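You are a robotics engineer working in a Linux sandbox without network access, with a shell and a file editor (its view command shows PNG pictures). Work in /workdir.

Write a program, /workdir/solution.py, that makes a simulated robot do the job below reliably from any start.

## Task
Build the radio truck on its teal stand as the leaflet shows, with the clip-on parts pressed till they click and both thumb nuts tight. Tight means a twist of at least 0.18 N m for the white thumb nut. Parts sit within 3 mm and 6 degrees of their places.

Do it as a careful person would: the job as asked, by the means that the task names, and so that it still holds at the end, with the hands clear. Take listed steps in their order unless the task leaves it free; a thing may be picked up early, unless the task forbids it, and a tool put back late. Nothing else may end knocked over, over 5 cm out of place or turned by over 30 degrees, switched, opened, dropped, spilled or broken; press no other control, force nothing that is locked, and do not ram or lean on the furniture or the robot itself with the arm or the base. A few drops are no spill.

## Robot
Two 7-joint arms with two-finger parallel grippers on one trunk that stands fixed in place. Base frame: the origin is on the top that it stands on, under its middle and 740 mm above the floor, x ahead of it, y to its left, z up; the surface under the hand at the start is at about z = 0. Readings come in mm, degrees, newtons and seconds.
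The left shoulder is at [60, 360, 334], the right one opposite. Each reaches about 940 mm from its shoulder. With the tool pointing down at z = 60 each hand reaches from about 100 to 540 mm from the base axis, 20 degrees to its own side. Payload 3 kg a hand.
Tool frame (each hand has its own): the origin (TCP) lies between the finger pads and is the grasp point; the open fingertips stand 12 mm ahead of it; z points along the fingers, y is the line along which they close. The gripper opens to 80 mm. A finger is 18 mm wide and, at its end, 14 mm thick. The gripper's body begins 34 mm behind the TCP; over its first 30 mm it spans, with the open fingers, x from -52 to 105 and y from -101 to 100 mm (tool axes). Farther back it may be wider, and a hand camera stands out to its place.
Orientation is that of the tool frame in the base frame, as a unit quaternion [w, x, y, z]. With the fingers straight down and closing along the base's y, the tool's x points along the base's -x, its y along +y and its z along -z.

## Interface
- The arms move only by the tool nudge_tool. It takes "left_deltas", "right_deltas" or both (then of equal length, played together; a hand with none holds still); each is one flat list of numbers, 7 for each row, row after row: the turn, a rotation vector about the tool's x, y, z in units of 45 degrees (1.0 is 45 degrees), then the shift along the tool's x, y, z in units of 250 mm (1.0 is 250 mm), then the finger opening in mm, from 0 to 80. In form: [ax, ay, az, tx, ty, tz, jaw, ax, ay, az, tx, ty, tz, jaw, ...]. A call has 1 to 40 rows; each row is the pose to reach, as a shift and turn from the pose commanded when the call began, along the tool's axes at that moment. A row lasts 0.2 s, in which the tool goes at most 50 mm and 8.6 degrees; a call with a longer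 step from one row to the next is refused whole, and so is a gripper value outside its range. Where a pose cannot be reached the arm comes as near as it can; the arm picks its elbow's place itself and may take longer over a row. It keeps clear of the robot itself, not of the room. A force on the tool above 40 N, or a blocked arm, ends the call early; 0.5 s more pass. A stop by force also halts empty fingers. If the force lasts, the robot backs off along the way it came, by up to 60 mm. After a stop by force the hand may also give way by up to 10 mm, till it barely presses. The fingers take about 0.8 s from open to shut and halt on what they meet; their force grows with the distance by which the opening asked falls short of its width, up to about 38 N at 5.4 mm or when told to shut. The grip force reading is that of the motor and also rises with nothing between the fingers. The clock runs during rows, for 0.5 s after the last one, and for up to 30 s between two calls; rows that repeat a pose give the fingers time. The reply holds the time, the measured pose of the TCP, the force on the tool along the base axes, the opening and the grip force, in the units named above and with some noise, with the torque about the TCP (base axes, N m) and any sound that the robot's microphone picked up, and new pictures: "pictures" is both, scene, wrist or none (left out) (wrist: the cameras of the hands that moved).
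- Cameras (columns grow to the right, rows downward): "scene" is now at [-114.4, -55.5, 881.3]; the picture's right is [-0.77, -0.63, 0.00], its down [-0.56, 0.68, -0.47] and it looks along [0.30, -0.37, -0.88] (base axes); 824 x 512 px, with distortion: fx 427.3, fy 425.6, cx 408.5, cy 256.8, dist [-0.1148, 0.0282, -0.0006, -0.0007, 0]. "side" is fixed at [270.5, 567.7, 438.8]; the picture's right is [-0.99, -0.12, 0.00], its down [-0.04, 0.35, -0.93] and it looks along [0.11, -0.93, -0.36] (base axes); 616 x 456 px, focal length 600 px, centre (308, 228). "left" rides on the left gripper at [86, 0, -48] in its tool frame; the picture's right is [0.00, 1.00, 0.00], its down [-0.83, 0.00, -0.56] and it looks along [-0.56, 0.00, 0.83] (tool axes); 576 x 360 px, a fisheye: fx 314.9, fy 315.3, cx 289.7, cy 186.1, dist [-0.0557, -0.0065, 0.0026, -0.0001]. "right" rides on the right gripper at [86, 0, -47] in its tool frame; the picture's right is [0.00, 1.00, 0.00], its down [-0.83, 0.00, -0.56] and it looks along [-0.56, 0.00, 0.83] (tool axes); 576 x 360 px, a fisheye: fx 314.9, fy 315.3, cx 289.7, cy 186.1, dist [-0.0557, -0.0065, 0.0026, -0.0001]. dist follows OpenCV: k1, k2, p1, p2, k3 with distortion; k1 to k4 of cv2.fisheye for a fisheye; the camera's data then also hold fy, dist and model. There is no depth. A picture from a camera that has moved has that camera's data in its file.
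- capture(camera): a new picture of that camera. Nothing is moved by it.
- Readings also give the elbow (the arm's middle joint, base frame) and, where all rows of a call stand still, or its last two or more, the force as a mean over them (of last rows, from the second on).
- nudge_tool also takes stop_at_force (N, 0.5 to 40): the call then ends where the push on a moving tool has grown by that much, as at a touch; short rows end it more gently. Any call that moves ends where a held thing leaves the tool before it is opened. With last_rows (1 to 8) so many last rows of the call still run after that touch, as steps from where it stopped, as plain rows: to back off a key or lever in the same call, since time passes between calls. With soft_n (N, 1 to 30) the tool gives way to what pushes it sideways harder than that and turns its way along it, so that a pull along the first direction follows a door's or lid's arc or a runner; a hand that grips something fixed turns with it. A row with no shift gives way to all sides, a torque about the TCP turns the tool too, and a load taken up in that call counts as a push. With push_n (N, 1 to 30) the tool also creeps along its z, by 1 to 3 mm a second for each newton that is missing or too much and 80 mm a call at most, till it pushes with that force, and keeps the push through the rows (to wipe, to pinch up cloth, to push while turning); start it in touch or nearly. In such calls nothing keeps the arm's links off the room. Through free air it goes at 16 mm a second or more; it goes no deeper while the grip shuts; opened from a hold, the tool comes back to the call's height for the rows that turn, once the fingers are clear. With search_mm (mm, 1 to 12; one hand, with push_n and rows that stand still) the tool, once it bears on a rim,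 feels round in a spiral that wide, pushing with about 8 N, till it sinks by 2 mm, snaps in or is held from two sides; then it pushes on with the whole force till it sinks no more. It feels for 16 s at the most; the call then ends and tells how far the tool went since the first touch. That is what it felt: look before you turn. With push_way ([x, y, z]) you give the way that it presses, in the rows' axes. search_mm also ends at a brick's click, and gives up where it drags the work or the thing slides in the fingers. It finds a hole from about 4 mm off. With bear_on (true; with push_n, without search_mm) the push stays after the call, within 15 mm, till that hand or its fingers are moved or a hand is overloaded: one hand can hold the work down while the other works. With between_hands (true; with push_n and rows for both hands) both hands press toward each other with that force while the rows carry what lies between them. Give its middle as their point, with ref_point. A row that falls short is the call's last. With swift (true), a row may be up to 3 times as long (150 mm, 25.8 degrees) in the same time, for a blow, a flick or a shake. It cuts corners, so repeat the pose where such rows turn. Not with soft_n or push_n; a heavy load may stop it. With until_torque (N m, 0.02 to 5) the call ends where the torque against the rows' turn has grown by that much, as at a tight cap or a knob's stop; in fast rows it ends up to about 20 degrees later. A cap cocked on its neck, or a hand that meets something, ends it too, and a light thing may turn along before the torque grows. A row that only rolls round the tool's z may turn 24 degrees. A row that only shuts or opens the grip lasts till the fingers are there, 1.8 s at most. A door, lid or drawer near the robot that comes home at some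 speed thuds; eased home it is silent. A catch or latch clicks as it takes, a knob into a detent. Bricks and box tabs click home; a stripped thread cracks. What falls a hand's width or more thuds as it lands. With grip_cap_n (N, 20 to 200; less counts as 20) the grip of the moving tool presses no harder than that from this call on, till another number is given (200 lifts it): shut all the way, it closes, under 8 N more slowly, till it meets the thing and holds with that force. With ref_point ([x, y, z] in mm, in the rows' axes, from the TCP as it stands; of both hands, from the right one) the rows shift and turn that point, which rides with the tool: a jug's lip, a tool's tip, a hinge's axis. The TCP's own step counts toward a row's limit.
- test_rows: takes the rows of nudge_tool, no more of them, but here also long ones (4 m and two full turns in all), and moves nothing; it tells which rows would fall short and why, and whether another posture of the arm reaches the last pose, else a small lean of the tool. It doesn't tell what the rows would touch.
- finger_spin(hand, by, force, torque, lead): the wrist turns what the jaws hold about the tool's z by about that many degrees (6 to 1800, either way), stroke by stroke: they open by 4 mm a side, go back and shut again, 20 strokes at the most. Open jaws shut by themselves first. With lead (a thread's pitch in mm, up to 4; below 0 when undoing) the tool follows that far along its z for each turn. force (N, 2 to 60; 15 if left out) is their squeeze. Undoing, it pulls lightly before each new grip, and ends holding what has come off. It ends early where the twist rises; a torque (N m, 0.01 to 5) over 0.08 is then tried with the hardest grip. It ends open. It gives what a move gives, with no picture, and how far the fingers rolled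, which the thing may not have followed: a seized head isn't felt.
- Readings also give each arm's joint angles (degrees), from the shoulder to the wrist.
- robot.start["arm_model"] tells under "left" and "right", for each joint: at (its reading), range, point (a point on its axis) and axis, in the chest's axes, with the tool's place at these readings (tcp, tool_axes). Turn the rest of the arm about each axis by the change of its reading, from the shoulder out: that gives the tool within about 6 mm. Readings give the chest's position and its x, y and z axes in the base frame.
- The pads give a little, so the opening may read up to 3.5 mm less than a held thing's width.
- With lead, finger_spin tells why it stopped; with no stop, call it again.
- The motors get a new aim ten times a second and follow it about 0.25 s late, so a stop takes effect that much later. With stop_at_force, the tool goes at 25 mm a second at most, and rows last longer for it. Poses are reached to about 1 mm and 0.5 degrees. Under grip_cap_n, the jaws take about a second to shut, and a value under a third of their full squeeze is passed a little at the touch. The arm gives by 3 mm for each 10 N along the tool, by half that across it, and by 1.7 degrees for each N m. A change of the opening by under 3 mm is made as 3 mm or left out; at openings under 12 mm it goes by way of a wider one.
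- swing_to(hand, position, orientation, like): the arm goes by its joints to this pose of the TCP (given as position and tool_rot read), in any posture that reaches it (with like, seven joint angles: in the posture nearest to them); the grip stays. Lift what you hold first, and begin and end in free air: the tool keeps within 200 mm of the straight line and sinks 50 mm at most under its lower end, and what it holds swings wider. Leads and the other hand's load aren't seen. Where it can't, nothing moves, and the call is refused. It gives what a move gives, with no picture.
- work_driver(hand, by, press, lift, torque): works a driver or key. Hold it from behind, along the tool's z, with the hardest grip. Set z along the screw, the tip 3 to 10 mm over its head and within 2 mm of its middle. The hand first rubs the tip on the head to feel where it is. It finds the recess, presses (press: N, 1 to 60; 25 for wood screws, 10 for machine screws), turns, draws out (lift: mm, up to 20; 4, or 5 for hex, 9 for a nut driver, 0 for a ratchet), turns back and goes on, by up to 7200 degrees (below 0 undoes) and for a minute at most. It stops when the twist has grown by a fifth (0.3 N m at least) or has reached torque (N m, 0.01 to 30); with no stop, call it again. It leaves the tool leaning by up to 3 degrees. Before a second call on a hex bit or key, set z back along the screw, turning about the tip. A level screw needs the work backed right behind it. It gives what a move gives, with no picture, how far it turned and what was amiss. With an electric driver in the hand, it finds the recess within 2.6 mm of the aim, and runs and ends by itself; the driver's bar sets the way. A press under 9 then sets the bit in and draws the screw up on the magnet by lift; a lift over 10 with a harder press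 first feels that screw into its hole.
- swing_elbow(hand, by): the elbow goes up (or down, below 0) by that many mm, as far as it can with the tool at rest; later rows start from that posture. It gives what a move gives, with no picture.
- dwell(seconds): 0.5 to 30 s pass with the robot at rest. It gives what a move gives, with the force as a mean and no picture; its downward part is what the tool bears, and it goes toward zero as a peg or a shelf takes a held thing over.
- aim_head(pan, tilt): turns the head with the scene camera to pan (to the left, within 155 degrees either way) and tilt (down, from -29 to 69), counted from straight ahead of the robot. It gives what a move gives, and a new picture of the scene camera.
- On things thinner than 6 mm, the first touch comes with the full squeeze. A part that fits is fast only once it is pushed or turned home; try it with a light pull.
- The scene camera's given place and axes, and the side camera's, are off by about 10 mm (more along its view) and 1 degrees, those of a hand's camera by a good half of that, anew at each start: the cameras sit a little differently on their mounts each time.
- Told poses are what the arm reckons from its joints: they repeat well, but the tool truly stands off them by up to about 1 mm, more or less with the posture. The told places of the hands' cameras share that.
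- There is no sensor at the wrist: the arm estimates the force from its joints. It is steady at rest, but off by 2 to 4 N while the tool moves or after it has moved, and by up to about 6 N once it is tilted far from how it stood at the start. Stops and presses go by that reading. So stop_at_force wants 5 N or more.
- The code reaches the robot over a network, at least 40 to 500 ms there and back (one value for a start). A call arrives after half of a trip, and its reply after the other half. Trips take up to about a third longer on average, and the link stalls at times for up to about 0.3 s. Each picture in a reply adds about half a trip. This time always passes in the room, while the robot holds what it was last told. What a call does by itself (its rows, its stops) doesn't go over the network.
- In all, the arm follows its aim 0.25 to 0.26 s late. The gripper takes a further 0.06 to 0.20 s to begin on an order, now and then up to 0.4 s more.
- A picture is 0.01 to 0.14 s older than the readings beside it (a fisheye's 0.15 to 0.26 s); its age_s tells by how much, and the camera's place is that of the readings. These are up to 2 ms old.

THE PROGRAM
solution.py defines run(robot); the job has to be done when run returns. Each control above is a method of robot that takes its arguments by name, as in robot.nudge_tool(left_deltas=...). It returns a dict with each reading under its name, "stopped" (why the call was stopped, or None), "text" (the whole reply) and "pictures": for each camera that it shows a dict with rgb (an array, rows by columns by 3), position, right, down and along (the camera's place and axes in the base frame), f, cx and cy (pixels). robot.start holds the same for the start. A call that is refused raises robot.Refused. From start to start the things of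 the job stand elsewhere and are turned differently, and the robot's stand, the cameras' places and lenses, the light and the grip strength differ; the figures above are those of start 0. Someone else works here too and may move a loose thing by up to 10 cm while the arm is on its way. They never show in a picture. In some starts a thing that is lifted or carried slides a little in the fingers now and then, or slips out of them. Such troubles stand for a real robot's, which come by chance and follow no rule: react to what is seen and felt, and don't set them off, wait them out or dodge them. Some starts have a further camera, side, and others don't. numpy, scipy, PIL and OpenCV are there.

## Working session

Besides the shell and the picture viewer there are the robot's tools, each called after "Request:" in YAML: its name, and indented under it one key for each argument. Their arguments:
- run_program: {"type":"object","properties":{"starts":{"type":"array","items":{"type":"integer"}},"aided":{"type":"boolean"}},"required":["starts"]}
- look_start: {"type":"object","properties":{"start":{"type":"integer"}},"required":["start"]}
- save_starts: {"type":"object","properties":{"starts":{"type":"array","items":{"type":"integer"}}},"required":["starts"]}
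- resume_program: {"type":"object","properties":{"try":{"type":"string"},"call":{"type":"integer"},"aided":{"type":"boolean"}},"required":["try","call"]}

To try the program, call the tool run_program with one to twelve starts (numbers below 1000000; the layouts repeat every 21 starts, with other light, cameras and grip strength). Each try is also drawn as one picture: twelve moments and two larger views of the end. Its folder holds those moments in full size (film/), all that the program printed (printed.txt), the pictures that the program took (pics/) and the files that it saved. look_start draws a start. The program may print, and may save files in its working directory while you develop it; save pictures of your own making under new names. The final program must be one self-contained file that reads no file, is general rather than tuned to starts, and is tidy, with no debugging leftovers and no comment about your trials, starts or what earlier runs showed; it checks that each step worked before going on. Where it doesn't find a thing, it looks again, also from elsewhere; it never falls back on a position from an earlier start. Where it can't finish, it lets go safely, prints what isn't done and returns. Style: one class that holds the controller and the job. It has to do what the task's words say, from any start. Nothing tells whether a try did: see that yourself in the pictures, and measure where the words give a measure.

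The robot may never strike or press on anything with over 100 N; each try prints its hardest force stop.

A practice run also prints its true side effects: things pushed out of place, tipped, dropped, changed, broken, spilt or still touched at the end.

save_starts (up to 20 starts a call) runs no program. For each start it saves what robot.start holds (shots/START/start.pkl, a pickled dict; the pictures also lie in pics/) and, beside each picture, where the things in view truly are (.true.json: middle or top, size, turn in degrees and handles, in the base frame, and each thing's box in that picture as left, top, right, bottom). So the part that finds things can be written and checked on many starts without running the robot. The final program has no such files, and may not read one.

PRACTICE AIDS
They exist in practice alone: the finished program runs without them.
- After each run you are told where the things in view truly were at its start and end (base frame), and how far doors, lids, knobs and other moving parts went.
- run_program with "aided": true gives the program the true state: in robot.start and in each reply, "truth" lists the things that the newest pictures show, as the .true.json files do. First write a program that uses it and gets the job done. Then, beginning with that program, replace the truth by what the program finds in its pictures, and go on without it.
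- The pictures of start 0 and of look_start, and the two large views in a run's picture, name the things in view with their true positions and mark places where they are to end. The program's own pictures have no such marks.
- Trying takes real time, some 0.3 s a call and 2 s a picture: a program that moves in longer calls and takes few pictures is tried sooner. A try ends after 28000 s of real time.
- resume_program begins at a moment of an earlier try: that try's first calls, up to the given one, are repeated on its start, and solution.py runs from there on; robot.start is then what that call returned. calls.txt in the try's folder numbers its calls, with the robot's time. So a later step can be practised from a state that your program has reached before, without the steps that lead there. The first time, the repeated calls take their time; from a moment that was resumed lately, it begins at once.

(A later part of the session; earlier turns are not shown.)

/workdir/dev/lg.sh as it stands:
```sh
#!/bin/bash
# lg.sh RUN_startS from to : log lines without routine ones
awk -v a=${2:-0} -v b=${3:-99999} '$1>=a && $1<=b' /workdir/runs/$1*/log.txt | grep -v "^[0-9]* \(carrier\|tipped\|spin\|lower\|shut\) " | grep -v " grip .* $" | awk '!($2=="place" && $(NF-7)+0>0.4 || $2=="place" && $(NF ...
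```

View /workdir/m1.png

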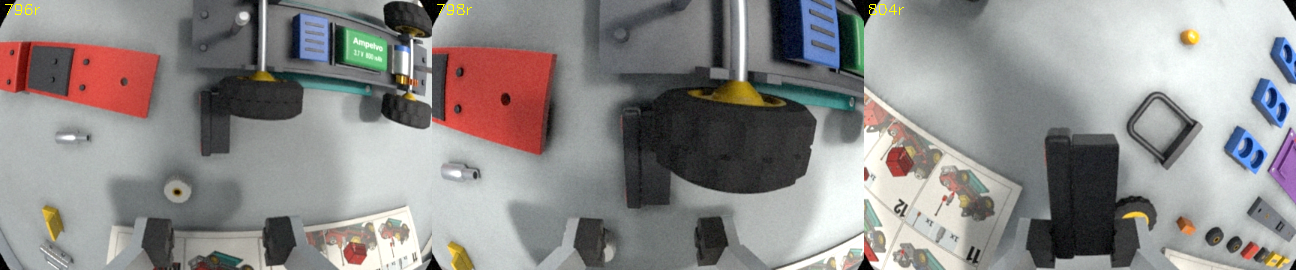

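```bash
cd /workdir/dev; W=150 ./lg.sh 052_start2 519 700; cat off.py; cat t_all.py
```

```text
519 inspect nut True [0.2 -0.2 0.2 0.2 0.1 0.1] [0.77 130] 0.52
519 -- roll bar 846s
519 shift roll bar left 2.77 6.29 [430.00 334.63]
532   stopped nudge row 3 (left hand): touch
535 shift roll bar left 1.70 3.86 [445.55 -134.24]
552 == roll bar right 3.86 [-10 0 33 0 -48 0] 8.00 4.00 [48 48]
564   SLIP stopped (right hand): the held thing left the tool; the commanded pose is now the measured one []
593 seek roll bar 13 [[roll bar loose] [exhaust loose]]
from wrap import *
from fake import Fake
def offline(run,n,start=None):
    d=glob.glob(f'/workdir/runs/{run}*')[0]; b=Dev(Fake((start if start is not None else int(d.split('start')[-1]))%21)); b.load(run,n); b.loud=True
    for a in b.arms: b.robot.q[a.name]=PARK.copy()
    b.state.update(b.robot.reply()); return b
def why(b,part,targets,around=None,there=None,lean=180,tag=''):
    h=b.holds[part.kind]; starts=part.frame@part.shape.symmetries; picks,places=starts[:,None]@h.frames,targets[:,None]@h.frames
    ex=np.where(-places[...,2,2]<np.cos(np.radians(lean)),np.inf,0)
    bd=h.costs+tilt_costs(picks).min(0)+(tilt_costs(places)+ex).min(0); g=np.flatnonzero(np.isfinite(bd))
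    sp=lambda F:np.vstack([F[:,:2,3]-part.shape.radius-30,F[:,:2,3]+part.shape.radius+30])
    A=make_relief(b.things(part) if around is None else around,b.fixtures,sp(starts)); B=make_relief(b.things(part) if there is None else there,b.fixtures,sp(targets))
    g=np.random.default_rng(0).permutation(g)[:max(60,2400//len(picks))]
    t,_=room_costs(A,picks[:,g],h.widths[g],TAKING); l,_=room_costs(B,places[:,g],h.widths[g],LEAVING); f=np.array([hold_fits(h,i) for i in g])
    ft,fl=np.isfinite(t).any(0)&f,np.isfinite(l).any(0)&f; s=''
    for a in b.arms:
        s+=' %s pick %d place %d'%(a.name,sum(b.approach(a,picks[:,g[i]],t[:,i],(part.shape,inv(h.frames[g[i]])),PARK) is not None for i in np.flatnonzero(ft)[:20]),sum(b.approach(a,places[:,g[i]],l[:,i],(part.shape,inv(h.frames[g[i]])),PARK) is not None for i in np.flatnonzero(fl)[:20]))
    print(tag,part.kind,part.frame[:3,3].round(),'n',len(g),'take',ft.sum(),'leave',fl.sum(),'all',(ft&fl).sum(),s,flush=True)
from t_plan import *
def setup2(n):
    b=setup(n); loose=b.parts; b.parts=[]; rng=np.random.default_rng(n)
    for kind,carrier,place in STEPS:
        c=next(p for p in b.parts+[b.stand] if p.kind==carrier); q=next((q for q in loose if q.kind==kind and q.state=='loose'),None)
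        p=Record(kind=kind,shape=b.kit[kind],carrier=c,seat=shift(*place),state='lost',step=len(b.parts))
        if q: q.state='x'; p.frame,p.state=q.frame,'loose'
        b.parts.append(p)
    for p in b.parts:
        while p.state=='lost':
            T=shift(rng.uniform(100,b.stand.frame[0,3]+150),b.stand.frame[1,3]+rng.uniform(-380,300))@turn('z',rng.uniform(0,360)); P=apply(T,p.shape.skin[::10])
            if min(cdist(P[:,:2],apply(f,s.skin[::10])[:,:2]).min() for s,f in b.things())>25 and depths(b.mounts,P).min()>40: p.frame,p.state=T,'loose'
    return b
def sim(n,stop=None):
    b=setup2(n); out=[]; t0=time.time()
    def move(p,pl): out.append('>%s:%s%.1f/%.1f'%(p.kind[:4],pl.arm.name[0],pl.cost,pl.after)); p.frame=pl.rest
    b.move=move; b.clear_site(); out.append('(%.0fs)'%(time.time()-t0))
    for p in b.parts:
        if p.kind==stop: return b,p
        t=time.time(); pl=b.ready(p)
        if not pl or pl.cost>2.6 or time.time()-t>25: out.append('%s=%s'%(p.kind[:5].upper(),'%s%.1f'%(pl.arm.name[0],pl.cost) if pl else 'XX')+('(%.0fs)'%(time.time()-t) if time.time()-t>25 else ''))
        if not pl: pickle.dump([(q.frame,q.state) for q in b.parts],open(f'/tmp/fail{n}_{[q is p for q in b.parts].index(True)}.pkl','wb'))
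        p.frame,p.state=b.seat_frame(p),'fitted'
    print(n,b.stand.frame[:2,3],'%.0fs'%(time.time()-t0),' '.join(out),flush=True)
if __name__=='__main__':
  for n in map(int,sys.argv[1:]): sim(n)
```

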